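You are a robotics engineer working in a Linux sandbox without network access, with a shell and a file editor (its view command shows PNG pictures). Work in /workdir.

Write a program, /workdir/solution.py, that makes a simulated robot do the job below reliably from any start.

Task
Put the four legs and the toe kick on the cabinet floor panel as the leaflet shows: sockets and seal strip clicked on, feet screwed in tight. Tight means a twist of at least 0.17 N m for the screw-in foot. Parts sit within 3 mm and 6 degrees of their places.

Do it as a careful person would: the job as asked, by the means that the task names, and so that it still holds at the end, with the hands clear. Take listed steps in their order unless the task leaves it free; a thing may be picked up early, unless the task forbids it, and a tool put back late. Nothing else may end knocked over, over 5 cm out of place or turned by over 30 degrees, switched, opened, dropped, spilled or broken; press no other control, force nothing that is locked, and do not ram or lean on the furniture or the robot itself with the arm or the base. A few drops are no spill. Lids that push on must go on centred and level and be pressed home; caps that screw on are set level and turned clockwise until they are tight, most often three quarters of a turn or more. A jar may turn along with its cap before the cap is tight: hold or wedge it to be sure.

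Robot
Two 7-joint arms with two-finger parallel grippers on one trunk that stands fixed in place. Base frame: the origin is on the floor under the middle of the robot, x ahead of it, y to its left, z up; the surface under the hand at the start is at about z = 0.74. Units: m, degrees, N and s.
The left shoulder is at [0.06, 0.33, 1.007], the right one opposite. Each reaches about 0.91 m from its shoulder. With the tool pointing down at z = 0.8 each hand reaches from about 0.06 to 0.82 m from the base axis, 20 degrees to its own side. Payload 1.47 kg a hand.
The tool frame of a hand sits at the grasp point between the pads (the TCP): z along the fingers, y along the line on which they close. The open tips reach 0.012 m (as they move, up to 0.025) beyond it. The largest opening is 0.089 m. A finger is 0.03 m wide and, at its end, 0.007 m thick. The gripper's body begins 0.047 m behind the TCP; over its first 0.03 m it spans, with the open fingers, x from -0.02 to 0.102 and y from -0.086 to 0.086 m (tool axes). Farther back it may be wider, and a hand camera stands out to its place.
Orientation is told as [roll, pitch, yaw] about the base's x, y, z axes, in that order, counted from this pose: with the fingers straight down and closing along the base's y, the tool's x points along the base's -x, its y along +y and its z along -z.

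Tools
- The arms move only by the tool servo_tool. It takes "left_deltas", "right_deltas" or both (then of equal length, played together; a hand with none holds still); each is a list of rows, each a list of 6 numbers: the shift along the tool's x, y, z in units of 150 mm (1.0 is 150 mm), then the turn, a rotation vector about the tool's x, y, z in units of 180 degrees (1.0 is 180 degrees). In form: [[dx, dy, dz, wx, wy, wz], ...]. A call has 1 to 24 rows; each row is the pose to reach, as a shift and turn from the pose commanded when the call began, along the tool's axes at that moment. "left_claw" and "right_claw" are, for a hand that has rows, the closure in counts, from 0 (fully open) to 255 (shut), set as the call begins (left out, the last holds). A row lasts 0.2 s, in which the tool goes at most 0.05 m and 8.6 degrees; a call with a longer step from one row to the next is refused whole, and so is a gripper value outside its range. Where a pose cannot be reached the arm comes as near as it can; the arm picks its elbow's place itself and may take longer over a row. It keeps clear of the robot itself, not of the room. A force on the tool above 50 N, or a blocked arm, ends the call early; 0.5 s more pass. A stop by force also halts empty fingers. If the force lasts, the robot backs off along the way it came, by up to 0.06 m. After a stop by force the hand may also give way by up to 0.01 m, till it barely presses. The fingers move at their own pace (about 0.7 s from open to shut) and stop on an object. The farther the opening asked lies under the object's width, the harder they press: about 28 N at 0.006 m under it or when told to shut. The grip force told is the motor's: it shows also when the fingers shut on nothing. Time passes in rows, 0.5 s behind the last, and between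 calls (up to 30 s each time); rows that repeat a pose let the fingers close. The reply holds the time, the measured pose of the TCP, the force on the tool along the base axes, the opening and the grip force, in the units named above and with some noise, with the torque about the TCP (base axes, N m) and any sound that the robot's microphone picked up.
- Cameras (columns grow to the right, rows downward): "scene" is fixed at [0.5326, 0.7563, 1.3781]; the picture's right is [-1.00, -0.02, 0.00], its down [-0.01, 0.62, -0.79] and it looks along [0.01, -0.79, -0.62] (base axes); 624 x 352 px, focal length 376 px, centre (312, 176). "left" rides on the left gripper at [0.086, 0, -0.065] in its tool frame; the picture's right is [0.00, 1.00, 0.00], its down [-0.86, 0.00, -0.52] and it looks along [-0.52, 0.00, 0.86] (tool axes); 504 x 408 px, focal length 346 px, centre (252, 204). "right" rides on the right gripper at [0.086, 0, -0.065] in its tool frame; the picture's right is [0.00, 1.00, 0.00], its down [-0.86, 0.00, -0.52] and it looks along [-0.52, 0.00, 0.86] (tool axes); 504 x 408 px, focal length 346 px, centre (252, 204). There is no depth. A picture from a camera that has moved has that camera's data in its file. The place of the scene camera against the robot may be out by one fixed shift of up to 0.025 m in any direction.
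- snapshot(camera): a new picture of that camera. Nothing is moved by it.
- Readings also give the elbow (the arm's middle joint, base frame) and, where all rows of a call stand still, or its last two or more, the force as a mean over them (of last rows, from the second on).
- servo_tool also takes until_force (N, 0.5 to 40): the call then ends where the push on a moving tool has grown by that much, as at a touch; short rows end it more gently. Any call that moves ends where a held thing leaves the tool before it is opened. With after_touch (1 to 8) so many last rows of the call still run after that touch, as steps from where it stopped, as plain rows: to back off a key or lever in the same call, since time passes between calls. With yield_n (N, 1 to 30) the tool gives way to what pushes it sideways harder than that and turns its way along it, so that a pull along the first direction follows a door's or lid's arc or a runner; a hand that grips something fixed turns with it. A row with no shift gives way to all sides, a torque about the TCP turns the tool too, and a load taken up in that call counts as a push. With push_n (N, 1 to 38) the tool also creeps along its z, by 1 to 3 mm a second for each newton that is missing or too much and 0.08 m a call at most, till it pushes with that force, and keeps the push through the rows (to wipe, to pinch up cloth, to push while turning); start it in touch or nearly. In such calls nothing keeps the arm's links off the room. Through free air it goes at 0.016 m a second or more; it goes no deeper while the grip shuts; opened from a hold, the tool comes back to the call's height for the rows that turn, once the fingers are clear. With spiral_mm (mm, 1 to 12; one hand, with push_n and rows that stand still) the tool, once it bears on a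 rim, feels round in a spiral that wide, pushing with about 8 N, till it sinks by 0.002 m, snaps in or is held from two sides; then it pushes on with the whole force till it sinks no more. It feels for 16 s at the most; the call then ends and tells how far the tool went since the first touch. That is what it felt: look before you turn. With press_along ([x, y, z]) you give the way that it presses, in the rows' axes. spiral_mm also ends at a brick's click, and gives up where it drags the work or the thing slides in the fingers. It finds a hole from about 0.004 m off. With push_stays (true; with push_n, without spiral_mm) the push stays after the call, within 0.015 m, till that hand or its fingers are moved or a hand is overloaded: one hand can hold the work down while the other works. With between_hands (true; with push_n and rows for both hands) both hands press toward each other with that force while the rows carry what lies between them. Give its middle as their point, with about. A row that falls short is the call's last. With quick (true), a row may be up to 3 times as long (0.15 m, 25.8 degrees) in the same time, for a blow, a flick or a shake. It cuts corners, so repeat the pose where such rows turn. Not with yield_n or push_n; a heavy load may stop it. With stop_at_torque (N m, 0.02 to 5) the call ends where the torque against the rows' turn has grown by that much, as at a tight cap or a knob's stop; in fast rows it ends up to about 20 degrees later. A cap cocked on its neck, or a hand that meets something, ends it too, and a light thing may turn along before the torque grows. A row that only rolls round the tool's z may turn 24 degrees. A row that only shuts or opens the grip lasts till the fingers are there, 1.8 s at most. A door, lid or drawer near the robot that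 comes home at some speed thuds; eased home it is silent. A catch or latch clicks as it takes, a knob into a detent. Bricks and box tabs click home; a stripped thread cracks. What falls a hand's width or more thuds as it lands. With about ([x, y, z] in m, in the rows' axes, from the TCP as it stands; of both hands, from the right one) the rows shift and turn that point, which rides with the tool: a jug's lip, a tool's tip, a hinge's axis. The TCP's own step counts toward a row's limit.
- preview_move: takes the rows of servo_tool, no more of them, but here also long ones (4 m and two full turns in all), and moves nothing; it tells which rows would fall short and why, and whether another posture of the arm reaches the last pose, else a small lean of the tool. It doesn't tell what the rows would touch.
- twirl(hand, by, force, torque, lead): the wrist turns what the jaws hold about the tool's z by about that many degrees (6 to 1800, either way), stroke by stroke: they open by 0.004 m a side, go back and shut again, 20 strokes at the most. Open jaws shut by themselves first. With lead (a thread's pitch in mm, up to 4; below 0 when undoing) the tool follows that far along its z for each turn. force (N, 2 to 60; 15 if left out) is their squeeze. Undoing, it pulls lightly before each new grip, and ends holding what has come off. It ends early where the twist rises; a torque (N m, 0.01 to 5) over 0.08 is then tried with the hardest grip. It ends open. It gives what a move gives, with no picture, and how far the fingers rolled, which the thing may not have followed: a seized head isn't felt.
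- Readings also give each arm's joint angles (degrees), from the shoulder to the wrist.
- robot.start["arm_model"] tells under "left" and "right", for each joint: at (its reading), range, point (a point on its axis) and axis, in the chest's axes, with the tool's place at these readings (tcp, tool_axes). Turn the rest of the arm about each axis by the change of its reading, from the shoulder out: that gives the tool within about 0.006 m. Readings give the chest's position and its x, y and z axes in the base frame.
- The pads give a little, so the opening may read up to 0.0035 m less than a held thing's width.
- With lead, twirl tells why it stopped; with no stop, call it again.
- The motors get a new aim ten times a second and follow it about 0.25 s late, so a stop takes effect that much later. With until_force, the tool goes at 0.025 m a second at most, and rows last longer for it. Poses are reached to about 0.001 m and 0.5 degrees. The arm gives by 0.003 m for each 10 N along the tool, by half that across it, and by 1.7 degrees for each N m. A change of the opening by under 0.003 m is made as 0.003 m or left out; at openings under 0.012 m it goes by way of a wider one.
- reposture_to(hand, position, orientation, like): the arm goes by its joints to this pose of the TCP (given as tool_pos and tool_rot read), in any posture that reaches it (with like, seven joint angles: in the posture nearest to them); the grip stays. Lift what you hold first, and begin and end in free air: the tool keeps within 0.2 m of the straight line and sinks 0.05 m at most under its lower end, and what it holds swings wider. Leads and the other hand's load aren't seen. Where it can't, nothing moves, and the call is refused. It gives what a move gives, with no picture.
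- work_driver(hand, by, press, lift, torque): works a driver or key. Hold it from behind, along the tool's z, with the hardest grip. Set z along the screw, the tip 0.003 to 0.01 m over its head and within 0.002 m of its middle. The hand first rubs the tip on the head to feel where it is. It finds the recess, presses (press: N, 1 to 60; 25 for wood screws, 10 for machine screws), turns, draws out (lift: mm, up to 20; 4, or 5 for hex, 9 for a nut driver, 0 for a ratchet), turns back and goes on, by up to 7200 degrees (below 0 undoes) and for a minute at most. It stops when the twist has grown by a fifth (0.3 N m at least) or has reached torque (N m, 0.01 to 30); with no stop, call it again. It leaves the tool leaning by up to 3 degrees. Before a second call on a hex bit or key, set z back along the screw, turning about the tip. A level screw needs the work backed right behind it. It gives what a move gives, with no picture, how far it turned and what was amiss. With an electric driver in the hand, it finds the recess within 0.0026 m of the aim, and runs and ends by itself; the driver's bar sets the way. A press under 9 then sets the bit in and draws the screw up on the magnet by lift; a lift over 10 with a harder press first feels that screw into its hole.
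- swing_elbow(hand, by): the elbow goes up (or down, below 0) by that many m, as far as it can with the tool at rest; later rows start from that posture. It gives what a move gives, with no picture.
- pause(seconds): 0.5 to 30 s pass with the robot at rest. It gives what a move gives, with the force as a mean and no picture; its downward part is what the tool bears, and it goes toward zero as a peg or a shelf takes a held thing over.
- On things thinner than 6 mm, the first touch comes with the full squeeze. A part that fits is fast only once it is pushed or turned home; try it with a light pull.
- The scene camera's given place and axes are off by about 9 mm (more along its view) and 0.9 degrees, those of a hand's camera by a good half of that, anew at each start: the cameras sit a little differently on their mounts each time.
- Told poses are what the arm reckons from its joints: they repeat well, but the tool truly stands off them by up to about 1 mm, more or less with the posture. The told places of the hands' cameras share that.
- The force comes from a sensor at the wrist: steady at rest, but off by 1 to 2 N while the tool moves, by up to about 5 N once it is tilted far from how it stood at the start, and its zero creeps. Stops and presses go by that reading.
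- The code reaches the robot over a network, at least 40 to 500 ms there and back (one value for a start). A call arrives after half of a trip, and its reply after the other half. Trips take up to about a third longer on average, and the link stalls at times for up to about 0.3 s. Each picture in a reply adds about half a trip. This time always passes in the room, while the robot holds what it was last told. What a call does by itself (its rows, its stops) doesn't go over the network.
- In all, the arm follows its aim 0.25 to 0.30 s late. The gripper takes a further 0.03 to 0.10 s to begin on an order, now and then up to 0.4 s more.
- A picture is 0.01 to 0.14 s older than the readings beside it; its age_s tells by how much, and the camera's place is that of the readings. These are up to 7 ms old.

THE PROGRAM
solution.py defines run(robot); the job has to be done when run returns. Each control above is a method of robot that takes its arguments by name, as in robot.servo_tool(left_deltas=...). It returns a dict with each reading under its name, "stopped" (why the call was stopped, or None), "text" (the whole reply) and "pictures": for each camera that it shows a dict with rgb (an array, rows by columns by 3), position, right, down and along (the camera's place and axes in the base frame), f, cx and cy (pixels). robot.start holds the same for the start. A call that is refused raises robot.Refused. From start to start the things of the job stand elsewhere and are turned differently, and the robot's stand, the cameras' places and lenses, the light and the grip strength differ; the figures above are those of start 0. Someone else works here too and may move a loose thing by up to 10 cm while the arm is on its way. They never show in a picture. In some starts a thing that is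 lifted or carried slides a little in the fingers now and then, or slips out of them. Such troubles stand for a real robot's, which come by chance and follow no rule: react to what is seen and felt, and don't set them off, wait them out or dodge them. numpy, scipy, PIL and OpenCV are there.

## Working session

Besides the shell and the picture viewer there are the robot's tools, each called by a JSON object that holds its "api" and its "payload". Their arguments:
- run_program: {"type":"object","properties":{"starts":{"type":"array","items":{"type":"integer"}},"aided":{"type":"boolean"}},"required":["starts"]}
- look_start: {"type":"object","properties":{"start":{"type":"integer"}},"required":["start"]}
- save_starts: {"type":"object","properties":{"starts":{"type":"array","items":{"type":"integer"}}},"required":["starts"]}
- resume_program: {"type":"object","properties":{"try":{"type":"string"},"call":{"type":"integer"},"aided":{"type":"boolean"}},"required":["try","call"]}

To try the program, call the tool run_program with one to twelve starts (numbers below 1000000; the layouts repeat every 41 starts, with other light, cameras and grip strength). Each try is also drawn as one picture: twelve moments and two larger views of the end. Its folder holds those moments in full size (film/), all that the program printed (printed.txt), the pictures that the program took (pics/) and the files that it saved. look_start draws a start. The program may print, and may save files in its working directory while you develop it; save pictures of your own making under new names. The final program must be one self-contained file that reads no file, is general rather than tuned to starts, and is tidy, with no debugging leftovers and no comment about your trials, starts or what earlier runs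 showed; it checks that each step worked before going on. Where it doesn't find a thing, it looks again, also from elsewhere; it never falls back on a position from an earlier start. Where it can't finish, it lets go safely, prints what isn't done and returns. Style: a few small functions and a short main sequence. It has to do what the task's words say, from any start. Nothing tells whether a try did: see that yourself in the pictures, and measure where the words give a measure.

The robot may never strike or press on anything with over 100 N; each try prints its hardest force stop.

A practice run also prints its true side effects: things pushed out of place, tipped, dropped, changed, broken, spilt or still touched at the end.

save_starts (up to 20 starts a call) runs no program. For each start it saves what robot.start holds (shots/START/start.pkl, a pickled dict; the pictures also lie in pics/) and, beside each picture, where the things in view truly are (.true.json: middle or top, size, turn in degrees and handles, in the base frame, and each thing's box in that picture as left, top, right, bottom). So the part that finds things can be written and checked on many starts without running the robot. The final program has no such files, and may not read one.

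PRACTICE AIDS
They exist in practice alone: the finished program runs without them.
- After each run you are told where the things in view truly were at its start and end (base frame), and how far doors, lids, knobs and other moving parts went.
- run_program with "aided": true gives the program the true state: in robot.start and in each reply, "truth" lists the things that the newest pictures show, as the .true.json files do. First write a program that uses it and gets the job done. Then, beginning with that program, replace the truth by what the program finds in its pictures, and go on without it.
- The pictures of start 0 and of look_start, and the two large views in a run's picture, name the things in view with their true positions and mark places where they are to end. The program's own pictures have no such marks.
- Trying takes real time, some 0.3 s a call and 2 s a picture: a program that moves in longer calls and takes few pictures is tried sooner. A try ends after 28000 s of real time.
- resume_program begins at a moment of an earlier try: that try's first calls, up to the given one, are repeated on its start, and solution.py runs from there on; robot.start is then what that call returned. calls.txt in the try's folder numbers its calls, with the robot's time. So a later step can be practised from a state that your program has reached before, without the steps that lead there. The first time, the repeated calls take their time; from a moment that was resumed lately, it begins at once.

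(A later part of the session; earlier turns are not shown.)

```bash
cd /workdir; cat dev/build.sh dev/resume.sh dev/proxy.py dev/lg.sh dev/ins.py dev/exp_main.py dev/v.py dev/tile.py; ls runs; nproc; free -g
```

```text
#!/bin/bash
# build.sh [main file]: development build with logging; build.sh final: the tidy program
cd /workdir
if [ "$1" = final ]; then cat src/[a-z]_*.py | grep -v '  # dev$' > solution.py
else cat src/[a-y]_*.py dev/proxy.py ${1:-src/z_main.py} > solution.py; fi
python3 -m py_compile solution.py && wc -l solution.py
#!/bin/bash
# resume.sh rundir n [main]: build a development program that goes on from a saved state
cd /workdir; dev/build.sh $3
python3 -c "
import sys
print('RESUME = (%s, %r)' % ('$2', open('runs/$1/state_$2.pkl','rb').read()))" >> solution.py

# ---------------------------------------------------------------- dev logging
class Logged:
    KEYS = ('tool_pos', 'tool_rot', 'contact_force', 'ft_torque', 'grip_width', 'joint angles')
    def __init__(self, robot):
        self._r = robot; self.start = robot.start; self.Refused = robot.Refused
        self.n = 0; self.f = open('log.txt', 'w')
        global LOG
        LOG = self
    def note(self, *a):
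        with np.printoptions(precision=4, suppress=True, linewidth=250):
            print('#', *a, file=self.f, flush=True)
    def save(self, job):
        import pickle
        st = dict(panel=job.panel, busy=job.arms.index(job.busy), mounts=[a.mount for a in job.arms],
                  mounted=[(KINDS.index(p.kind), p.pose) for p in job.mounted], loose=[(KINDS.index(p.kind), p.pose) for p in job.loose])
        pickle.dump(st, open(f'state_{self.n}.pkl', 'wb')); self.note('STATE', self.n)
    def resume(self, Job, robot):
        import pickle
        job = Job(robot)
        if 'RESUME' in globals():
            self.n, blob = RESUME; st = pickle.loads(blob)
            job.panel = st['panel']; job.busy = job.arms[st['busy']]
            for a, m in zip(job.arms, st['mounts']): a.mount = m
            job.mounted = [Part(KINDS[k], f) for k, f in st['mounted']]; job.loose = [Part(KINDS[k], f) for k, f in st['loose']]
        return job
    def draw(self, v, things, others=(), txt=''):
        im = (255 * (v.rgb / 255) ** 0.6).astype(np.uint8)
        e = np.vstack([t.edges(v.eye) for t in things]); e = e[v.shows(e[:, :3], (*things, *others))]
        px = v.project(e[:, :3])
        c = (px.max(0) + px.min(0)) / 2 if len(px) else np.array([252, 204]); h = max(np.ptp(px, axis=0).max() / 2 + 25, 50) if len(px) else 250
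        S = 400; k = S / (2 * h); A = np.array([[k, 0, S / 2 - k * c[0]], [0, k, S / 2 - k * c[1]]])
        out = cv2.warpAffine(im, A, (S, S), flags=cv2.INTER_CUBIC)
        for p in px @ A[:, :2].T + A[:, 2]: cv2.circle(out, (int(round(p[0] * 8)), int(round(p[1] * 8))), 7, (255, 0, 0), -1, cv2.LINE_AA, 3)
        cv2.putText(out, f'{self.n} {txt}', (3, 14), 0, 0.5, (255, 255, 0), 1, cv2.LINE_AA)
        self.k = self.__dict__.get('k', 0) + 1
        cv2.imwrite(f'fit_{self.n:04d}_{self.k:03d}_{txt.split()[0]}.jpg', out[..., ::-1])
    def __getattr__(self, name):
        fn = getattr(self._r, name)
        def call(**kw):
            try:
                r = fn(**kw)
            except Exception as e:
                self.note('REFUSED', name, e); raise
            self.n += 1
            args = ','.join(f"{k}={len(v) if k.endswith('deltas') else (np.round(v, 3).tolist() if isinstance(v, (list, float)) else v)}" for k, v in kw.items())
            s = f"{self.n} {name} {args}"
            sides = [h for h in ('left', 'right') if h + '_deltas' in kw or kw.get('hand') == h] or (['left', 'right'] if name == 'pause' else [])
            if 't' in r:
                s += f" t={r['t']}"
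                for h in sides:
                    s += ' | ' + ' '.join(str(r.get(h + '_' + k)).replace(' ', '') for k in self.KEYS)
            extra = [l for l in r['text'].split('\n') if not l.startswith(('t:', 'left_', 'right_', 'chest', 'taken')) and 'joints allow' not in l]
            if extra: s += ' >> ' + ' / '.join(extra)
            s = s.replace('the force on the tool changed by as much as was asked', 'TOUCH').replace("the commanded pose now lies on the row's line, as far along as the tool got", 'cmd=line').replace('the commanded pose is now the measured one', 'cmd=meas').replace('it sank and bears again, or is held from two sides', 'SANK').replace(' (left hand)', '').replace(' (right hand)', '').replace('stopped in row', 'row')
            s = s.replace("the commanded pose now lies on the row's line, as far along as the tool got", 'cmd=line').replace('the commanded pose now lies on the rows line, as far along as the tool got', 'cmd=line')
            print(s, file=self.f, flush=True)
            return r
        return call


def desc(T):
    e = Rotation.from_matrix(T[:3, :3]).as_euler('xyz', degrees=True)
    return '[%.1f %.1f %.1f | %.1f %.1f %.1f]' % (*1000 * T[:3, 3], *e)


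#!/bin/bash
# lg.sh run [from [to]]
d=$(ls -d /workdir/runs/$1* | tail -1)
awk -v a=${2:-0} -v b=${3:-100000} '/^[0-9]/{n=$1} n>=a && n<=b' $d/log.txt | grep -v "^[0-9]* snapshot" | sed "s/servo_tool //; s/_deltas//; s/'//g; s/left/L/g; s/right/R/g" | if [ -z "$J" ]; then sed -E 's/ \[[-0-9.]+(,[-0-9.]+){6}\]//g'; else cat; fi | cut -c1-${W:-330}
import sys,re,glob
# one line per insertion attempt
for d in sys.argv[1:]:
  for run in sorted(glob.glob(f'/workdir/runs/{d}*')):
    print('==',run.split('/')[-1]); line=''; n=0
    for l in open(run+'/log.txt'):
        l=l.rstrip()
        if l[0].isdigit(): n=int(l.split()[0])
        if l.startswith('# ====='):
            if line: print(line); line=''
            w=l.split(); print(n,w[2],w[3],'cost',w[5],'lean',w[-1], 'to', ' '.join(l.split('->')[1].split()[:2]))
        elif l.startswith('# held '):
            if line: print(line)
            line=f'   {n}'; k=0
        elif l.startswith('# off'):
            k+=1
            o=l[6:].split('|')[0].strip()+']'
            if not line.endswith(o): line+=' '+o
        elif 'blocked' in l: line+=' BLOCKED'
        elif 'heard' in l: line+=' '+l.split('heard:')[1].split('/')[0].strip().upper()
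        elif l.startswith('# check'): line+=' CHECK '+l[l.index('['):]
    print(line)
def run(robot):
    robot = Logged(robot)
    job = LOG.resume(Job, robot)
    kind = next(k for k in KINDS if job.vacant(k))
    _, arm, part, hold, place = max((best_way(job, kind, place) for place in job.vacant(kind)), key=lambda way: way[0])
    pick(job, arm, part, hold)
    view = job.look(arm, drawn_back(job.panel @ place @ hold))
    measure_held(arm, view)
    place = min(turned_places(kind, place), key=lambda turned: abs(wrap(yaw_of(job.panel @ turned) - yaw_of(arm.load().pose))))
    goal = measure_goal(job, arm, view, place)
    out = []
    def probe(x, y, yaw):
        tool = goal @ pose(x, y, 0, yaw) @ inv(arm.held.pose)
        arm.move(raised(tool, kind.entry + 0.002), step=0.004 if distance(arm.order, tool) < 0.03 else 0.04)
        arm.move(raised(tool, kind.entry + 0.002))
        arm.play(arm.line(arm.order, raised(tool, kind.entry - 0.009), 0.0015), until_force=3)
        off = inv(goal) @ arm.load().pose
        LOG.note('probe', round(1000 * x, 1), round(1000 * y, 1), yaw, desc(off), arm.force)
        out.append([*off[:3, 3], yaw_of(off)])
        arm.move(raised(arm.order, kind.entry + 0.002 - off[2, 3]), step=0.004)
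    for y in np.arange(-0.003, 0.0031, 0.001):
        for x in np.arange(-0.003, 0.0031, 0.001):
            probe(x, y, 0)
    out = np.array(out); best = out[out[:, 2] < out[:, 2].min() + 0.0007].mean(0)
    for yaw in (-8, -6, -4, -2, 0, 2, 4, 6, 8):
        probe(best[0], best[1], yaw)
    view = job.look(arm, drawn_back(job.panel @ place @ hold))
    measure_held(arm, view); measure_goal(job, arm, view, place)
import sys,json,pickle,glob,time; sys.path.insert(0,'/workdir/dev')
from PIL import Image, ImageDraw
import u
class LOG:
    note=staticmethod(print); draw=staticmethod(lambda *a: None)
for f in sorted(glob.glob('/workdir/src/[a-y]_*.py')): exec(compile(open(f).read(),f,'exec'))
np.set_printoptions(precision=4,suppress=True,linewidth=200)
M0={'left':twist(np.array([4.783,-1.135,3.95])/1000,np.radians([0.173,-0.024,-0.098])),'right':twist(np.array([-1.217,2.272,5.897])/1000,np.radians([0.245,0.04,0.152]))}
NOM=np.eye(4);NOM[:3,:3]=np.array([[0,-0.8565,-0.5162],[1,0,0],[0,-0.5162,0.8565]]);NOM[:3,3]=[0.0868,0,-0.0655]
def V(f,w=0.0888,mount=None):
    p=u.load(f if f.startswith('/') else '/workdir/runs/'+f); side='left' if 'left' in f else 'right'
    v=View(p,M0[side] if mount is None else mount); v.tool=v.told@inv(NOM); v.blockers=fingers(v.tool,w); return v
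def show(v,things,others=(),box=None,sc=3,gamma=0.6,blk=False,txt=''):
    im=(255*(v.rgb/255)**gamma).astype(np.uint8)
    e=np.vstack([t.edges(v.eye) for t in things]); e=e[v.shows(e[:,:3],(*things,*others))]
    px=v.project(e[:,:3])
    if blk: px=np.vstack([px]+[v.project(t.edges(v.eye)[:,:3]) for t in v.blockers])
    if box is None:
        c=(px.max(0)+px.min(0))/2 if len(px) else np.array([252,204]); h=max(np.ptp(px,axis=0).max()/2+12,30) if len(px) else 200
    else: c,h=np.array(box[:2]),box[2]
    S=480; k=S/(2*h)
    A=np.array([[k,0,S/2-k*c[0]],[0,k,S/2-k*c[1]]])
    out=cv2.warpAffine(im,A,(S,S),flags=cv2.INTER_CUBIC)
    for p in px@A[:,:2].T+A[:,2]:
        if abs(p).max()<2000: cv2.circle(out,(int(round(p[0]*8)),int(round(p[1]*8))),9,(255,0,0),-1,cv2.LINE_AA,3)
    cv2.putText(out,txt,(3,14),0,0.45,(255,255,0),1,cv2.LINE_AA)
    return out
def save(ims,cols=4,scale=1):
    ims=list(ims)
    while len(ims)%cols: ims.append(ims[0]*0)
    M=np.vstack([np.hstack(ims[i:i+cols]) for i in range(0,len(ims),cols)])
    if scale!=1: M=cv2.resize(M,None,fx=scale,fy=scale,interpolation=cv2.INTER_AREA)
    Image.fromarray(M).save('/workdir/dev/m.png')
def desc(T):
    e=Rotation.from_matrix(T[:3,:3]).as_euler('xyz',degrees=True)
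    return '[%.4f %.4f %.4f | %.1f %.1f %.2f]'%(*T[:3,3],*e)
import sys, numpy as np
from PIL import Image, ImageDraw
# usage: tile.py cols scale [r] files...
cols=int(sys.argv[1]); sc=float(sys.argv[2]); fs=sys.argv[3:]
rot=False
if fs[0]=='r': rot=True; fs=fs[1:]
ims=[]
for f in fs:
    im=Image.open(f).convert('RGB')
    if rot: im=im.rotate(180)
    im=im.resize((int(im.width*sc),int(im.height*sc)),Image.BICUBIC)
    ImageDraw.Draw(im).text((4,4),f.split('/')[-1],fill=(255,255,0))
    ims.append(im)
W=max(i.width for i in ims);H=max(i.height for i in ims)
rows=(len(ims)+cols-1)//cols
M=Image.new('RGB',(W*cols,H*rows))
for k,im in enumerate(ims): M.paste(im,((k%cols)*W,(k//cols)*H))
M.save('/workdir/dev/m.png')
002_start1
004_start0
005_start0
006_start0
007_start0
008_start0
009_start0
010_start14
011_start1
011_start13
011_start16
011_start20
011_start22
011_start27
011_start29
011_start3
011_start6
011_start9
012_start0
012_start1
012_start20
013_start0
014_start0
014_start1
014_start20
015_start0
015_start1
015_start20
015_start3
015_start6
015_start9
016_start20
2
               total        used        free      shared  buff/cache   available
Mem:               3           0           3           0           0           3
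Swap:              0           0           0
```

View /workdir/start0/pics/000_scene.png

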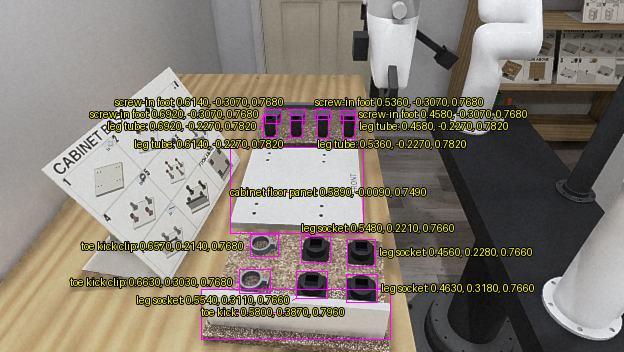

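```bash
cd /workdir; python3 dev/ins.py 014 015 | grep -v "^[0-9]* \(clip\|foot\)" | cut -c1-260 | head -230
```

```text
== 014_start0
44 socket right cost 0.5 lean 0 to [105.0 100.0
   55 [-0.7 0.2 22.0] [-0.0 0.6 14.0] [1.0 0.2 4.5] SNAP [0.3 -0.7 -3.7] CHECK [0.2 0.2 -0.6 | -0.1 0.1 -0.0] 0.85
63 socket left cost 0.5 lean 0 to [-105.0 100.0
   74 [-0.3 -0.4 23.4] [-0.3 0.1 14.3] [0.7 2.9 9.9]
   80 [-0.1 1.3 22.7] [0.4 1.1 14.2] [0.7 0.0 8.5]
   86 [0.2 0.7 23.6] [0.5 0.9 14.2] [0.7 2.6 9.5]
   92 [0.3 0.5 24.5] [-0.2 -0.0 12.7] [0.4 2.4 9.5]
   98 [1.0 1.4 23.4] [0.4 1.1 13.5] [0.1 -0.1 8.8]
   104 [0.3 0.6 23.8] [0.5 -0.0 13.3] [0.4 2.5 9.6]
   110 [0.7 1.8 23.8] [0.2 0.1 13.0] [0.8 2.1 8.9]
   116 [0.7 0.9 22.9] [0.1 0.0 13.9] [0.0 0.1 9.7]
   122 [-0.3 0.2 22.5] [0.2 0.0 13.8] [1.0 1.8 9.6]
   128 [-0.2 -0.7 21.0] [0.1 -0.6 13.2] [0.8 1.9 9.6]
   134 [0.7 1.6 22.4] [0.9 0.6 14.2] [0.7 2.0 10.0]
   140 [0.0 -0.8 23.3] [-0.3 0.2 13.4] [0.4 1.6 9.2]
   146 [1.0 1.7 23.7] [-0.2 0.7 13.5] [1.1 1.1 3.1] SNAP [0.7 0.6 -4.5] CHECK [0.3 -0.0 -0.3 | 0.2 0.1 0.4] 0.83
154 socket left cost 0.2 lean 0 to [-105.0 -55.0
   164 [0.6 0.8 23.0] [-0.1 -0.1 13.9] [-0.4 0.6 3.0] SNAP [-0.6 0.8 -4.4] CHECK [-0.5 0.2 -0.8 | 0.1 -0.0 0.1] 0.76
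172 socket left cost 0.1 lean 0 to [105.0 -55.0
   182 [-0.4 0.4 23.3] [-0.3 0.0 13.2] [-1.1 0.4 9.8]
   188 [1.0 0.1 25.0] [0.4 -0.3 12.1] [-1.0 0.5 9.0]
   194 [-0.1 -0.1 23.6] [0.1 -0.5 13.5] [0.4 0.1 9.8]
   200 [-0.0 0.3 23.3] [-0.1 0.0 13.6] [0.4 1.1 9.1]
   206 [0.6 0.9 23.2] [-0.3 -0.5 14.1] [1.4 1.2 10.0]
   212 [1.3 1.7 23.5] [0.5 1.0 13.6] [1.2 0.8 7.3]
   218 [0.5 0.6 23.2] [0.5 0.2 14.0] [0.9 1.0 10.6]
   224 [-0.4 -0.2 23.1] [-0.2 0.0 13.4] [1.3 1.2 8.9]
   230 [0.7 1.3 23.2] [0.8 0.4 14.5] [0.4 0.6 9.7]
   236 [0.1 0.2 22.3] [0.5 0.2 13.9] [0.8 1.5 4.5] SNAP [0.7 1.1 -3.4] CHECK [-0.5 0.1 -0.9 | 0.0 -0.1 0.0] 0.83
244 tube left cost 1.0 lean 0 to [-105.0 100.0
   254 [-0.0 0.0 31.7] [0.1 -0.1 21.7] [-0.3 -0.2 16.8]
   260 [-0.7 -0.4 30.9] [0.0 -0.1 21.7] [0.2 0.5 16.0]
   266 [0.1 0.4 31.4] [0.5 0.4 21.7] [0.6 0.7 16.6]
   272 [-0.2 0.3 31.3] [-0.3 0.4 20.9] [0.4 0.6 -0.6] [1.7 0.7 -4.2] CHECK [0.2 0.1 -0.2 | 0.0 0.1 -0.1] 0.84
281 tube right cost 0.5 lean 0 to [105.0 -55.0
   293 [-0.9 -0.0 31.6] [0.4 0.4 21.8] [-0.0 -0.0 0.1] [0.8 -0.1 -15.6] CHECK [0.1 -0.0 -0.3 | 0.1 0.0 0.0] 0.95
302 tube right cost 0.1 lean 0 to [-105.0 -55.0
   311 [-0.3 -0.1 30.4] [-0.2 0.8 22.1] [-0.6 0.4 -0.3] [-0.6 1.6 -8.9] CHECK [-0.1 0.3 -0.4 | 0.1 -0.1 -0.0] 0.81
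320 tube right cost 0.1 lean 0 to [105.0 100.0
   329 [-0.8 0.0 30.9] [-0.2 -0.3 22.2] [-0.4 -0.4 -0.3] [-1.1 -0.3 -6.9] CHECK [-0.2 0.1 -0.5 | -0.0 -0.0 -0.1] 0.88
   349 [-0.6 0.6 68.7] [-0.6 0.4 57.4] [-0.0 -0.1 -0.1] CHECK [0.5 -0.0 -0.1 | 0.0 -0.0 -2.3] 0.81
   365 [0.6 0.8 67.7] [0.0 -0.0 58.0] [-0.0 0.4 53.8]
   371 [-0.6 -1.2 66.8] [-0.2 -0.2 58.1] [-0.5 0.0 -0.8] CHECK [-0.0 0.5 -0.3 | -0.0 -0.0 -2.5] 0.74
   387 [-0.6 -1.2 17.6] [-0.0 -0.2 8.1] [-0.0 1.0 -2.2] CHECK [-0.1 -0.6 0.0 | -0.0 -0.0 0.3] 0.5 CHECK [0.2 -0.1 -0.3 | -0.0 -0.0 -0.0] 0.57
   457 [-0.3 -0.4 18.5] [0.3 -0.2 8.9] [-1.1 1.1 -2.2] CHECK [0.5 -0.6 -0.2 | 0.0 0.0 0.0] 0.47 CHECK [-0.1 0.1 -0.3 | 0.0 0.0 0.2] 0.61
   525
== 014_start1
44 socket right cost 2.9 lean 14 to [105.0 100.0
   53 [0.6 -1.3 22.3] [0.5 -1.0 14.1] [0.3 -0.8 4.9] SNAP [0.2 0.1 -3.8] CHECK [-0.0 -0.1 -0.5 | 0.1 0.0 -0.0] 0.95
62 socket left cost 1.9 lean 7 to [-105.0 100.0
   73 [0.2 0.7 25.8] [-0.1 -0.6 13.9] [0.6 -0.6 6.0] BLOCKED [0.8 1.0 -1.4] CHECK [0.2 -0.2 -0.7 | 0.1 0.0 0.0] 0.81
81 socket left cost 0.5 lean 0 to [105.0 -55.0
   90 [-0.2 -0.1 23.0] [-0.1 -0.2 13.3] [-0.1 -0.2 9.2]
   96 [0.7 0.8 23.2] [-0.3 -0.2 14.1] [-0.3 -0.5 8.7]
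   102 [-0.2 0.8 23.5] [0.1 -0.1 13.4] [0.3 -0.6 9.6]
   108 [-0.6 -0.1 22.9] [-0.1 -0.0 13.4] [0.1 0.1 3.6] SNAP [0.3 -0.1 -3.2] CHECK [-0.1 -0.1 -0.9 | 0.0 -0.1 0.2] 0.77
116 socket left cost 0.2 lean 0 to [-105.0 -55.0
   126 [-0.3 -1.0 23.4] [-0.4 0.1 14.3] [-0.6 0.4 4.0] SNAP [-1.3 0.7 -9.8] CHECK [-0.6 0.1 -0.9 | 0.1 -0.0 0.1] 0.77
134 tube right cost 2.3 lean 7 to [105.0 100.0
   145 [-0.6 0.0 31.6] [-0.2 0.7 21.9] [-0.5 -0.2 17.1]
   151 [-0.2 0.2 30.9] [-0.3 0.3 21.7] [-0.1 0.6 16.4]
   157 [-0.1 0.2 30.2] [0.1 0.3 22.4] [-0.0 0.1 17.6]
   163 [-0.3 -0.3 30.9] [-0.2 -0.0 20.9] [0.9 -0.8 16.1]
   169 [0.8 -0.1 31.4] [-0.6 -0.3 22.0] [-0.2 1.0 0.1] [-0.9 0.8 -4.5] CHECK [0.1 0.1 0.1 | -0.1 0.0 -0.1] 0.84
178 tube left cost 3.5 lean 21 to [-105.0 100.0
   189 [-0.2 -0.3 30.3] [-0.1 -0.8 22.2] [-0.3 -0.3 17.1]
   195 [0.9 -0.1 30.3] [-0.2 -0.2 22.6] [-0.4 -0.1 17.4]
   201 [-0.3 0.0 30.8] [0.1 -0.2 21.9] [-0.3 -0.3 18.5]
   207 [-0.9 -0.1 32.6] [0.2 -0.4 21.3] [-0.8 -0.5 17.6]
   213 [0.2 0.1 30.2] [0.3 0.2 22.1] [0.8 -0.2 17.2]
   219 [-0.7 -0.2 31.3] [0.5 0.0 21.2] [-0.7 0.0 17.9]
   225 [-0.2 -0.6 31.0] [0.7 -0.4 21.4] [0.4 -0.8 16.9]
   231 [-0.2 -0.7 32.3] [-0.0 0.1 21.3] [0.1 0.1 17.7]
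   237 [0.2 0.5 30.4] [0.2 0.2 21.6] [-0.6 -1.0 18.6]
   243 [-0.1 -0.6 29.7] [-0.3 -0.3 21.7] [-1.9 -0.6 17.0]
   249 [0.5 0.6 31.2] [-0.3 0.5 21.5] [-0.2 -1.0 18.9]
   255 [0.1 -0.2 30.9] [-0.3 0.1 22.0] [-0.9 0.2 17.9]
   261 [0.3 -0.7 30.9] [0.4 0.6 21.3] [1.8 -1.3 14.7] [1.3 0.2 -6.9] CHECK [-0.0 0.3 -0.1 | 0.0 -0.0 0.0] 0.65
270 tube right cost 0.9 lean 0 to [-105.0 -55.0
   282 [-0.1 -0.2 32.1] [0.1 -0.0 22.0] [-0.2 0.3 15.6]
   288 [0.4 0.1 31.3] [-0.1 -0.1 21.5] [0.4 -0.8 16.7]
   294 [-0.8 -0.3 31.9] [-0.3 -0.2 21.5] [0.7 -0.2 17.1]
   300 [0.3 0.5 30.8] [0.1 0.1 21.6] [0.1 0.1 16.8]
   306 [0.1 0.1 30.9] [-0.0 -0.2 20.8] [0.5 -0.5 -0.8] [1.3 0.0 -5.4] CHECK [0.1 0.2 -0.4 | -0.0 0.0 -0.1] 0.86
315 tube right cost 1.2 lean 7 to [105.0 -55.0
   324
== 014_start20
46 socket left cost 0.3 lean 0 to [-105.0 100.0
   58 [-0.3 -0.6 23.3] [1.0 -0.8 13.5] [0.0 -1.0 9.3]
   64 [-0.4 0.1 23.3] [-0.0 0.4 14.0] [-0.5 0.1 10.2]
   70 [0.0 -0.0 23.0] [0.3 -0.4 13.4] [-0.3 -0.9 11.1]
   76 [-0.7 0.3 22.9] [0.1 -0.7 14.2] [0.3 -0.2 10.4]
   82 [0.4 -0.0 22.7] [0.7 0.1 13.4] [-1.0 -0.8 11.2]
   88 [-0.5 -0.5 22.7] [-0.1 -0.4 13.9] [-0.5 0.2 11.5]
   94 [-0.7 0.3 23.4] [0.4 -0.4 13.9] [0.8 -0.6 11.1]
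   100 [-1.2 0.0 23.9] [0.4 0.0 13.6] [-0.0 -0.2 11.7]
   106 [-0.3 -0.1 23.3] [0.7 0.1 13.4] [-0.3 -0.4 11.7]
   112 [0.3 0.2 22.8] [-0.1 -0.2 13.8] [-0.6 -1.3 6.4] SNAP [0.2 -0.6 -0.6] CHECK [0.5 -0.6 -0.6 | 0.1 0.1 0.1] 0.69
120 socket right cost 0.3 lean 0 to [105.0 100.0
   131 [-0.9 0.0 23.2] [0.2 0.1 13.4] [0.6 0.1 8.5]
   137 [0.2 -0.6 23.2] [-0.3 0.2 13.7] [0.6 1.0 8.5]
   143 [-0.7 -0.0 22.8] [0.6 0.5 13.7] [0.5 0.1 8.6]
   149 [-0.7 0.2 23.0] [0.5 0.4 13.2] [-0.8 0.7 9.3]
   155 [-0.0 0.1 22.5] [0.3 0.2 13.9] [-0.0 2.0 7.4]
   161 [-0.5 0.4 23.5] [-0.4 0.1 13.8] [-0.8 0.5 9.4]
   167 [0.2 -0.8 23.0] [0.5 0.5 13.1] [-1.1 0.7 8.7]
   173 [-0.4 -0.0 22.9] [0.5 -0.3 13.4] [-0.0 0.2 3.5] SNAP [0.6 -0.4 -4.5] CHECK [0.1 0.2 -0.4 | -0.1 0.1 0.1] 0.88
181 socket left cost 0.3 lean 0 to [105.0 -55.0
   193 [0.3 -0.8 22.4] [-0.3 0.2 14.6] [-0.2 -1.0 4.1] SNAP [-0.3 0.1 -4.0] CHECK [-0.4 -0.2 -0.7 | 0.0 -0.0 0.1] 0.83
201 socket left cost 0.0 lean 0 to [-105.0 -55.0
   210 [-0.6 0.4 24.2] [-0.2 -0.0 13.4] [-0.1 -1.0 9.4]
   216 [0.1 0.3 23.5] [-0.4 0.3 13.7] [0.3 -0.4 10.1]
   222 [0.1 0.1 23.3] [-0.6 -0.1 13.1] [-0.2 0.8 9.5]
   228 [-0.0 -0.2 23.2] [0.1 0.1 14.2] [0.3 -0.1 5.2] SNAP [0.4 -0.2 -3.1] CHECK [-0.1 -0.5 -0.5 | 0.1 -0.1 0.0] 0.8
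236 tube right cost 0.4 lean 0 to [105.0 100.0
   248 [-0.2 -0.2 30.6] [-0.5 0.6 21.1] [-0.5 0.2 -0.0] [0.3 0.5 -15.7] CHECK [-0.0 0.1 -0.3 | -0.1 -0.0 -0.1] 0.75
257 tube left cost 0.4 lean 0 to [-105.0 100.0
   268 [-0.2 -0.8 30.5] [0.3 0.1 22.0] [0.3 0.2 18.1]
   274 [-0.3 -1.1 30.7] [-0.1 0.5 21.9] [-0.1 0.9 0.2] [-1.0 1.0 -16.1] CHECK [0.0 0.3 -0.2 | -0.2 0.0 -0.1] 0.87
283 tube right cost 0.4 lean 0 to [105.0 -55.0
   294 [0.6 -1.0 30.6] [0.0 -0.7 21.2] [0.8 -0.0 16.4]
   300 [-0.5 -0.3 31.2] [-0.1 -0.3 21.5] [-0.0 -0.3 16.1]
   306 [0.8 -0.0 31.8] [-0.1 -0.0 21.4] [0.3 0.5 16.5]
   312 [-0.2 -0.6 31.2] [0.2 0.4 21.4] [-0.9 -0.4 -0.4] [-1.5 0.1 -11.8] CHECK [-0.3 0.2 -0.2 | -0.1 -0.1 -0.3] 0.85
321 tube right cost 0.1 lean 0 to [-105.0 -55.0
   330 [0.5 0.9 31.4] [-0.3 -0.1 21.7] [-0.1 0.2 -0.4] [0.1 -0.1 -4.5] CHECK [-0.2 -0.0 -0.5 | -0.1 -0.0 0.1] 0.87
   350 [-0.8 0.1 67.4] [0.4 -0.1 57.7] [0.3 -0.4 0.6] CHECK [-0.6 0.1 -0.1 | 0.0 0.0 2.0] 0.8
   367 [0.2 0.1 66.9] [0.5 -0.2 57.5] [-0.7 -0.1 53.5]
   373 [-0.7 0.3 67.6] [-0.0 0.0 58.2] [0.0 0.1 -0.5] CHECK [0.4 -0.4 -0.0 | 0.1 0.0 -0.0] 0.8
   391
== 015_start0
44 socket right cost 0.5 lean 0 to [105.0 100.0
   55 [-0.3 0.0 14.3] [1.0 0.2 7.3] [0.8 -0.0 5.6] SNAP [1.4 -1.1 -1.9] CHECK [0.2 0.2 -0.6 | -0.1 0.1 -0.1] 0.87
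67 socket left cost 0.5 lean 0 to [-105.0 100.0
   78 [-0.0 -0.4 13.0] [0.5 0.7 9.2] [0.5 1.0 9.2] [-0.1 0.0 8.9] [0.9 -0.8 4.1] SNAP [0.8 -0.9 -2.0] CHECK [0.2 -0.4 -0.3 | 0.1 0.1 0.0] 0.84
93 socket left cost 0.2 lean 0 to [-105.0 -55.0
   103 [-0.1 0.3 13.7] [-0.6 0.1 4.6] SNAP [-1.3 0.7 -4.1] CHECK [-0.5 0.2 -0.8 | 0.1 -0.0 -0.0] 0.73
112 socket left cost 0.1 lean 0 to [105.0 -55.0
   122 [-0.8 0.3 13.6] [0.0 0.2 8.9] [0.0 1.6 9.2] [0.8 0.4 9.1] [0.0 0.9 8.5]
   134 [0.5 -0.3 13.5] [-0.1 0.7 9.0] [0.0 0.8 9.0] [0.1 0.9 9.0] [0.0 1.2 8.8]
   146 [0.2 0.2 13.7] [-0.4 0.6 9.1] [-0.6 0.9 6.9] SNAP [0.1 0.8 -2.9] CHECK [-0.5 0.2 -0.9 | -0.0 -0.1 -0.0] 0.81
158 tube left cost 1.1 lean 7 to [-105.0 100.0
   167 [0.5 -0.8 22.1] [0.9 -0.2 16.8] [0.3 0.6 16.9] [-0.4 0.9 16.3] [-0.2 0.9 16.3]
   179 [-0.2 -0.0 22.0] [-0.0 -0.3 15.7] [-0.2 0.1 15.8] [0.1 0.6 15.9] [-0.1 0.5 15.8]
   191 [-0.1 0.6 21.8] [0.0 -0.1 15.9] [0.6 0.5 16.2] [-0.1 0.1 15.8] [-0.3 0.5 15.6]
   203 [0.4 0.1 21.8] [0.2 -0.2 15.0] [0.1 -0.4 10.0] [-0.1 -0.8 -0.7] CHECK [-0.1 0.2 0.1 | 0.1 0.0 0.0] 0.8
214 tube right cost 0.5 lean 0 to [105.0 -55.0
   225 [0.3 -0.6 21.4] [0.8 1.1 6.2] [0.4 0.5 -0.1] CHECK [0.3 0.2 -0.3 | 0.0 0.1 -0.2] 0.96
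234 tube right cost 0.1 lean 0 to [105.0 100.0
   243 [-0.3 0.3 22.2] [1.0 1.1 6.0] [1.1 1.2 0.2] CHECK [0.2 -0.1 -0.5 | -0.0 -0.0 -0.0] 0.88
253 tube right cost 0.1 lean 0 to [-105.0 -55.0
   262 [-0.3 0.0 22.1] [0.4 0.7 16.5] [-0.0 -0.3 9.6] [0.8 -0.8 -0.0] CHECK [0.3 -0.3 -0.4 | -0.1 0.1 -0.0] 0.8
   283 [-1.0 -0.5 54.5] [-1.0 -1.3 44.4] [-1.0 -0.3 0.3] CHECK [-0.2 -0.3 -0.1 | 0.0 -0.0 -2.0] 0.81
   301 [0.0 0.8 58.3] [-0.2 -0.8 45.8] [-0.6 -0.6 -0.0] CHECK [0.1 -0.2 -0.1 | -0.0 -0.0 -1.9] 0.75
   319 [-0.5 -0.7 8.6] [-0.3 1.3 -4.1] [-0.5 1.8 -3.5] CHECK [0.3 -0.6 -0.3 | 0.0 0.0 0.8] 0.65 CHECK [0.3 0.0 -0.5 | -0.0 0.0 9.8] 0.57
   390 [0.4 -0.2 9.3] [-0.4 0.0 -2.9] [-0.6 -0.3 -2.9] CHECK [-0.2 0.3 -0.0 | -0.0 -0.0 0.1] 0.5 CHECK [0.3 -0.5 -0.1 | -0.0 -0.0 9.6] 0.67
   460 [-0.5 0.2 8.6] [0.1 -0.5 -2.2] [-0.1 -1.0 -2.1] CHECK [-0.6 0.4 -0.0 | -0.0 -0.0 -0.0] 0.49 CHECK [0.5 -0.4 -0.2 | 0.0 -0.0 8.7] 0.54
   531 [-0.1 0.3 8.8] [0.4 0.6 -2.3] [0.2 0.8 -2.3] CHECK [0.6 -0.9 -0.6 | -0.0 -0.0 -0.1] 0.56 CHECK [-0.6 0.5 -0.2 | -0.0 0.0 9.7] 0.53
591 toe kick cost cost lean 0 to [0.0 -97.7
   602 [0.0 -0.5 27.1] [-0.4 -0.8 14.4] [-0.3 -1.1 2.5] [-0.2 -0.8 2.4] [0.1 -1.3 -8.9] CHECK [0.6 -0.5 0.4 | 0.1 -0.1 0.3] 0.62
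614 seal strip cost cost lean 0 to [0.0 -97.7
   625 [0.2 0.0 12.9] [0.4 -0.4 -0.6] SNAP [-0.2 -1.1 -2.9] CHECK [0.8 -0.3 0.0 | -0.0 -0.2 0.0] 0.8
== 015_start1
44 socket right cost 2.9 lean 14 to [105.0 100.0
   53 [-0.7 0.7 13.4] [-0.2 0.2 7.2] [-0.2 0.2 7.0] SNAP [-0.2 1.2 -1.1] CHECK [-0.0 -0.0 -0.5 | 0.1 -0.0 -0.0] 0.93
64 socket left cost 1.9 lean 7 to [-105.0 100.0
   75 [-0.3 0.5 14.6] [0.6 -0.5 5.1] SNAP [0.9 0.4 -0.9] CHECK [0.2 -0.2 -0.7 | 0.1 0.1 0.1] 0.82
85 socket left cost 0.5 lean 0 to [105.0 -55.0
   94 [0.4 -0.3 13.5] [-0.9 -0.7 5.9]
   103 [0.4 0.7 13.5] [0.4 0.8 9.5] [0.9 1.4 9.4] [-0.9 -0.1 4.7] SNAP [-1.3 -0.7 -1.5] CHECK [-0.2 -0.3 -0.7 | 0.1 -0.1 0.1] 0.79
115 socket left cost 0.2 lean 0 to [-105.0 -55.0
   125 [0.0 -0.1 13.7] [-0.3 0.7 3.7] SNAP [-0.7 0.9 -0.9] CHECK [-0.5 0.1 -0.7 | 0.0 -0.0 -0.0] 0.8
133 tube right cost 2.2 lean 7 to [105.0 100.0
   144 [0.3 -0.0 20.9] [1.5 0.3 5.4] [1.8 0.4 -0.3] CHECK [0.0 -0.1 0.0 | 0.1 0.1 -0.4] 0.86
154 tube left cost 3.6 lean 21 to [-105.0 100.0
   165 [0.3 -0.0 21.7] [-0.2 -0.9 15.4] [0.1 -0.7 9.6] [-0.0 -1.2 -0.3] CHECK [0.2 -0.2 -0.3 | -0.1 -0.2 0.4] 0.67
176 tube right cost 0.9 lean 0 to [-105.0 -55.0
   187 [0.1 -0.8 21.7] [1.3 -1.5 5.9] [1.5 -1.6 0.1] CHECK [1.0 -0.6 -0.2 | 0.2 0.2 0.0] 0.84
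197 tube right cost 1.2 lean 7 to [105.0 -55.0
   206 [0.2 0.5 21.2] [-0.2 1.1 4.8] [-0.4 1.3 0.1] CHECK [-0.2 0.3 0.1 | -0.1 0.1 0.4] 0.93
   226 [0.0 -0.2 57.9] [-0.6 -1.2 44.3] [-0.3 0.1 0.4] CHECK [-0.1 -0.4 0.0 | 0.0 -0.0 -2.0] 0.77
   244 [0.2 0.4 57.9] [0.0 -1.7 44.1] [-0.1 -0.6 0.5] CHECK [-0.0 -0.2 0.0 | 0.0 -0.0 -1.9] 0.76
   262 [0.1 0.0 8.9] [-0.1 1.0 -2.5] [0.2 1.6 -2.4] CHECK [-0.2 -0.4 -0.2 | -0.0 -0.0 -1.7] 0.66 CHECK [-0.0 0.2 -0.2 | -0.0 -0.0 0.9] 0.51
   394 [-0.3 -0.5 9.9] [-0.7 1.7 -3.5] [-0.9 2.0 -3.9] CHECK [0.2 0.1 -0.7 | 0.0 0.0 0.1] 0.89 CHECK [-0.0 0.2 -0.6 | -0.0 0.0 9.6] 0.76
   514 [0.3 -0.5 9.1] [0.6 -0.3 -1.5] [0.6 0.1 -1.6] CHECK [0.9 -0.4 -0.6 | -0.0 -0.0 -0.9] 0.59 CHECK [-0.8 0.4 -0.5 | -0.0 -0.0 9.8] 0.66
   582 [0.5 0.1 8.7] [0.2 0.2 -1.8] [0.1 -0.1 -1.8] CHECK [0.0 0.5 -0.1 | -0.0 0.0 0.5] 0.48 CHECK [-0.4 -0.5 -0.4 | 0.0 0.0 10.7] 0.63
641 toe kick cost cost lean 0 to [0.0 -97.7
   652 [-0.2 -0.6 26.8] [-0.7 -0.9 14.3] [-0.5 -1.2 2.5] [-0.8 -1.2 2.7] [-0.8 -1.8 -8.7] CHECK [-0.4 -0.3 0.2 | 0.0 0.1 -0.3] 0.76
664 seal strip cost cost lean 0 to [0.0 -97.7

== 015_start20
46 socket left cost 0.3 lean 0 to [-105.0 100.0
   58 [0.6 -0.7 14.1] [-1.2 -0.3 10.4] [-2.0 -0.5 10.2] [-0.8 -0.6 10.1] [-0.6 -0.3 10.1]
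   70 [0.5 -0.3 13.8] [-1.3 -0.9 9.8] [-1.2 -0.6 9.9] [-0.7 -0.1 9.7] [-0.7 -0.8 9.6]
   82 [-0.2 -0.3 14.2] [-1.4 -1.1 10.1] [-1.8 -0.9 10.1] [-0.7 -0.5 9.9] [0.5 -0.2 9.5]
   94 [0.3 -0.1 14.0] [-1.0 -0.2 10.1] [-2.0 -0.7 10.2] [-0.4 -0.8 9.8] [0.0 -0.8 9.8]
== 015_start3
44 socket right cost 0.2 lean 0 to [105.0 -55.0
   55 [0.3 -0.3 14.0] [0.4 0.5 4.4] SNAP [0.4 1.0 -1.3] CHECK [0.4 0.2 -0.6 | -0.0 0.0 0.2] 0.79
64 socket right cost 0.0 lean 0 to [-105.0 -55.0
   74 [0.2 -0.5 14.0] [-0.0 0.6 5.4] SNAP [-0.4 1.3 -0.4] CHECK [0.1 0.3 -0.6 | -0.1 0.1 0.2] 0.87
83 socket left cost 0.4 lean 0 to [-105.0 100.0
   95 [0.7 -0.1 13.8] [-0.6 -0.6 4.5] SNAP [-0.8 -0.1 -2.1] CHECK [-0.4 -0.1 -0.9 | 0.2 -0.1 0.1] 0.61
104 socket left cost 0.0 lean 0 to [105.0 100.0
   113 [-0.0 -0.5 14.6] [0.1 0.4 9.3] [-0.5 -0.3 6.1] SNAP [-0.4 -0.9 -1.9] CHECK [-0.1 -0.3 -0.9 | 0.1 -0.1 0.3] 0.75
124 tube left cost 0.2 lean 0 to [-105.0 -55.0
   134 [0.1 -0.0 21.3] [-0.3 -0.4 5.1] [0.6 -0.8 -0.9] CHECK [0.2 0.0 -0.4 | 0.1 -0.0 -0.0] 0.74
143 tube left cost 0.1 lean 0 to [105.0 -55.0
   153 [-0.5 0.1 21.8] [-0.3 -0.7 15.0] [0.2 -0.5 8.8] [0.3 -1.2 -1.4] CHECK [0.5 -0.0 -0.5 | 0.1 -0.0 0.1] 0.67
163 tube right cost 0.4 lean 0 to [-105.0 100.0
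   174 [-0.3 0.0 20.7] [0.6 1.0 6.1] [0.3 1.2 -0.1] CHECK [0.1 0.4 -0.3 | -0.0 -0.0 -0.0] 0.89
184 tube right cost 0.1 lean 0 to [105.0 100.0
   193 [-0.4 0.5 21.6] [-0.4 0.0 16.9] [0.2 -0.2 9.6] [0.5 0.2 -0.2] CHECK [0.0 -0.0 -0.3 | 0.0 0.0 0.1] 0.95
   214 [-0.2 0.1 57.5] [-0.8 -0.9 44.9] [-0.2 -0.5 -0.2] CHECK [-0.4 -0.0 -0.1 | 0.0 0.0 2.8] 0.78
   232 [-0.3 0.3 57.2] [-1.1 -0.5 44.7] [-0.9 -0.8 -0.5] CHECK [0.1 0.3 -0.1 | 0.0 -0.0 -1.4] 0.6
   252 [0.2 0.4 8.9] [-1.2 -0.4 -2.5] [-1.3 -0.3 -2.5] CHECK [-0.5 0.3 0.1 | -0.1 -0.0 0.0] 0.56 CHECK [0.9 -0.4 -0.1 | 0.0 0.0 8.9] 0.62
   323 [-0.3 0.6 9.1] [-1.5 -0.3 -1.6] [-1.7 -0.3 -1.6] CHECK [0.9 -0.2 -0.7 | -0.0 -0.1 -0.4] 0.64 CHECK [-0.8 -0.2 -0.4 | -0.0 -0.1 9.1] 0.67
   392 [-0.0 -0.2 8.5] [-0.7 0.1 -2.2] [-0.9 0.2 -2.3] CHECK [1.0 -0.2 -0.7 | -0.0 -0.1 -0.2] 0.51 CHECK [-0.6 -0.3 -0.2 | -0.0 -0.0 9.6] 0.58
   462 [-0.3 -0.4 8.7] [-0.6 0.4 -2.5] [-0.7 0.7 -2.5] CHECK [-0.2 0.3 -0.0 | -0.1 0.0 -0.2] 0.54 CHECK [0.3 -0.8 -0.3 | -0.0 0.0 8.7] 0.68
523 toe kick cost cost lean 0 to [0.0 -97.7
   534 [0.5 0.4 27.5] [-0.8 -0.6 14.6] [-1.0 0.3 2.5] [0.3 0.9 2.5] [2.0 1.9 -15.4] CHECK [-0.0 0.3 0.4 | 0.1 -0.1 0.1] 0.56
546 seal strip cost cost lean 0 to [0.0 -97.7
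   557 [0.0 -0.6 11.7] [-0.8 0.4 0.1] SNAP [-1.3 0.2 -1.2] CHECK [-1.3 -0.0 0.0 | 0.0 0.3 0.0] 0.9
== 015_start6
44 socket right cost 1.7 lean 7 to [105.0 100.0
   53 [1.0 -0.0 14.0] [-0.4 -0.9 4.6] SNAP [-0.2 -1.2 -1.7] CHECK [0.0 -0.2 -0.6 | 0.1 0.0 -0.1] 0.87
63 socket left cost 1.5 lean 7 to [-105.0 100.0
   74 [-0.5 -0.5 12.4] [-0.0 -0.8 7.1] [-0.0 -0.5 6.7] SNAP [0.8 4.2 -2.2] CHECK [0.1 -0.2 -0.4 | 0.1 0.1 -0.1] 0.89
87 socket left cost 0.1 lean 0 to [-105.0 -55.0
```

```bash
cd /workdir; dev/lg.sh 016 0 62; dev/lg.sh 015_start20 0 100 | grep "^#" | grep -v candidate
```

```text
47 R=11 t=90.9 | [0.3003,-0.4789,1.0374] [0.1,0.0,-179.6] [-0.1,0.2,-0.3] [-0.04,-0.01,-0.01] 0.0888
48 reposture_to hand=R,position=[0.3, -0.479, 1.037],orientation=[0.0, 0.0, 180.0],like=[0.0, -30.0, 0.0, 130.0, 0.0, 70.0, 0.0] t=92.6 | [0.2999,-0.4784,1.0369] [0.1,-0.1,180.0] [-0.1,0.0,0.0] [0.0,-0.01,0.0] 0.0888
49 L_claw=0,L=10 t=95.2 | [0.3336,0.2253,0.8908] [0.2,0.1,-132.4] [0.3,-0.2,0.0] [0.03,0.05,0.0] 0.0888
# loose socket [-0.4 -0.9 -0.0 | 0.0 0.0 0.0] 0.83
51 L_claw=77,L=2 t=96.5 | [0.3322,0.2255,0.8186] [0.2,0.1,-132.5] [-0.1,-0.7,0.0] [0.09,-0.01,0.02] 0.062
52 until_force=6,L=6 t=98.3 | [0.3327,0.2255,0.7912] [0.3,0.1,-132.4] [0.2,-0.3,0.0] [0.05,0.03,0.0] 0.062
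53 L=1 t=99.1 | [0.3317,0.2248,0.7912] [0.3,0.1,-132.5] [0.3,-0.3,0.1] [0.05,0.04,0.0] 0.062
54 L_claw=254,L=1 t=100.9 | [0.332,0.2257,0.7912] [-0.1,0.3,-132.5] [0.0,-0.4,-0.1] [0.08,-0.01,0.0] 0.044
55 L=4 t=102.3 | [0.3317,0.225,0.8159] [-0.1,0.3,-132.5] [0.3,-0.2,-0.5] [0.03,0.05,0.0] 0.044
56 L=24 t=107.8 | [0.2951,-0.0465,0.9188] [-0.2,0.3,73.9] [-0.1,-0.2,-0.1] [0.02,-0.01,0.0] 0.044
57 L=5 t=109.5 | [0.2873,-0.0983,0.8889] [0.1,-0.1,44.7] [0.1,-0.2,-0.5] [0.04,0.01,0.0] 0.044
# held socket in tool [-1.0 0.7 6.6 | -0.1 0.1 -44.9] moved [0.7 0.3 0.2 | 0.3 0.4 -0.0] 0.64
# wide 0.53 0.53
# panel [388.3 7.4 759.1 | -0.0 0.1 90.4] 0.53
59 L=3 t=111.2 | [0.2923,-0.1028,0.8028] [-0.1,0.0,45.3] [0.4,-0.6,-0.4] [0.08,0.06,0.0] 0.044
60 L=1 t=112.0 | [0.2921,-0.1021,0.8029] [0.0,0.0,45.4] [0.2,-0.2,-0.5] [0.03,0.02,0.0] 0.044
61 until_force=3,L=8 t=113.4 | [0.2925,-0.1026,0.8006] [0.0,0.0,45.4] [0.0,0.1,0.1] [0.01,0.0,0.01] 0.044 >> row 4: TOUCH; cmd=line
# probe -3.0 -3.0 0 [-3.2 -3.6 10.9 | 0.1 0.1 -0.1] [0.  0.1 0.1]
62 L=1 t=114.3 | [0.2918,-0.1016,0.8024] [0.0,0.0,45.4] [0.2,-0.2,-0.2] [0.03,0.03,-0.01] 0.044
# calibrate L [8, 8, 7, 8, 8, 8] [-0.0001 -0.0012  0.0029 -0.0106 -0.0027 -0.0096  0.3886  0.0064  0.7595 90.4983] 0.33093749673082706
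# calibrate R [8, 8, 7, 8, 8, 8] [-0.0001 -0.0001 -0.0033  0.0073 -0.0007 -0.0043  0.3888  0.0058  0.7589 89.7677] 0.1191013115268284
# STATE 46
# ===== socket L cost 0.3 [332.4 224.8 784.5 | 0.0 0.0 -87.6] -> [-105.0 100.0 24.0 | 0.0 0.0 0.0] lean 0
# loose socket [-0.7 -0.7 0.0 | 0.0 0.0 0.1] 0.84
# held socket in tool [-1.0 1.7 7.3 | -0.4 0.5 -44.8] moved [2.1 0.3 -0.8 | 0.3 0.4 -0.1] 0.67
# wide 0.52 0.52
# panel [388.2 7.9 758.9 | -0.0 0.1 90.4] 0.52
# off [0.6 -0.7 14.1 | 0.1 0.1 -0.0]
# off [-1.2 -0.3 10.4 | 0.0 0.3 -0.0]
# off [-1.2 -0.3 10.4 | 0.0 0.3 -0.0]
# off [-2.0 -0.5 10.2 | -0.1 0.2 -0.0]
# off [-2.0 -0.5 10.2 | -0.1 0.2 -0.0]
# off [-0.8 -0.6 10.1 | -0.1 0.3 -0.0]
# off [-0.8 -0.6 10.1 | -0.1 0.3 -0.0]
# off [-0.6 -0.3 10.1 | 0.1 -0.2 -0.1]
# held socket in tool [-1.3 1.5 7.2 | -0.5 0.8 -44.9] moved [0.0 -0.3 0.1 | 0.2 0.3 0.1] 0.63
# panel [388.1 7.8 758.9 | -0.1 0.1 90.4] 0.6
# off [0.5 -0.3 13.8 | -0.1 -0.1 -0.0]
# off [-1.3 -0.9 9.8 | -0.3 0.2 -0.0]
# off [-1.3 -0.9 9.8 | -0.3 0.2 -0.0]
# off [-1.2 -0.6 9.9 | -0.0 -0.2 -0.0]
# off [-1.2 -0.6 9.9 | -0.0 -0.2 -0.0]
# off [-0.7 -0.1 9.7 | 0.2 0.0 -0.0]
# off [-0.7 -0.1 9.7 | 0.2 0.0 -0.0]
# off [-0.7 -0.8 9.6 | -0.1 0.2 0.1]
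# held socket in tool [-0.8 1.3 6.4 | -0.8 1.1 -44.9] moved [-0.4 0.2 0.8 | 0.2 0.3 0.0] 0.63
# panel [388.1 7.3 759.1 | -0.1 0.1 90.4] 0.55
# off [-0.2 -0.3 14.2 | 0.0 -0.2 0.0]
# off [-1.4 -1.1 10.1 | 0.0 -0.1 0.0]
# off [-1.4 -1.1 10.1 | 0.0 -0.1 0.0]
# off [-1.8 -0.9 10.1 | 0.0 -0.1 0.0]
# off [-1.8 -0.9 10.1 | 0.0 -0.1 0.0]
# off [-0.7 -0.5 9.9 | 0.1 0.1 0.1]
# off [-0.7 -0.5 9.9 | 0.1 0.1 0.1]
# off [0.5 -0.2 9.5 | 0.1 -0.1 0.1]
# held socket in tool [-1.3 1.0 6.0 | -0.8 1.3 -45.0] moved [0.1 -0.6 0.5 | 0.0 0.2 0.1] 0.66
# panel [388.1 7.5 759.1 | -0.0 0.1 90.4] 0.58
# off [0.3 -0.1 14.0 | -0.2 0.0 -0.2]
# off [-1.0 -0.2 10.1 | -0.3 0.4 0.3]
# off [-1.0 -0.2 10.1 | -0.3 0.4 0.3]
# off [-2.0 -0.7 10.2 | -0.1 -0.1 0.2]
# off [-2.0 -0.7 10.2 | -0.1 -0.1 0.2]
```

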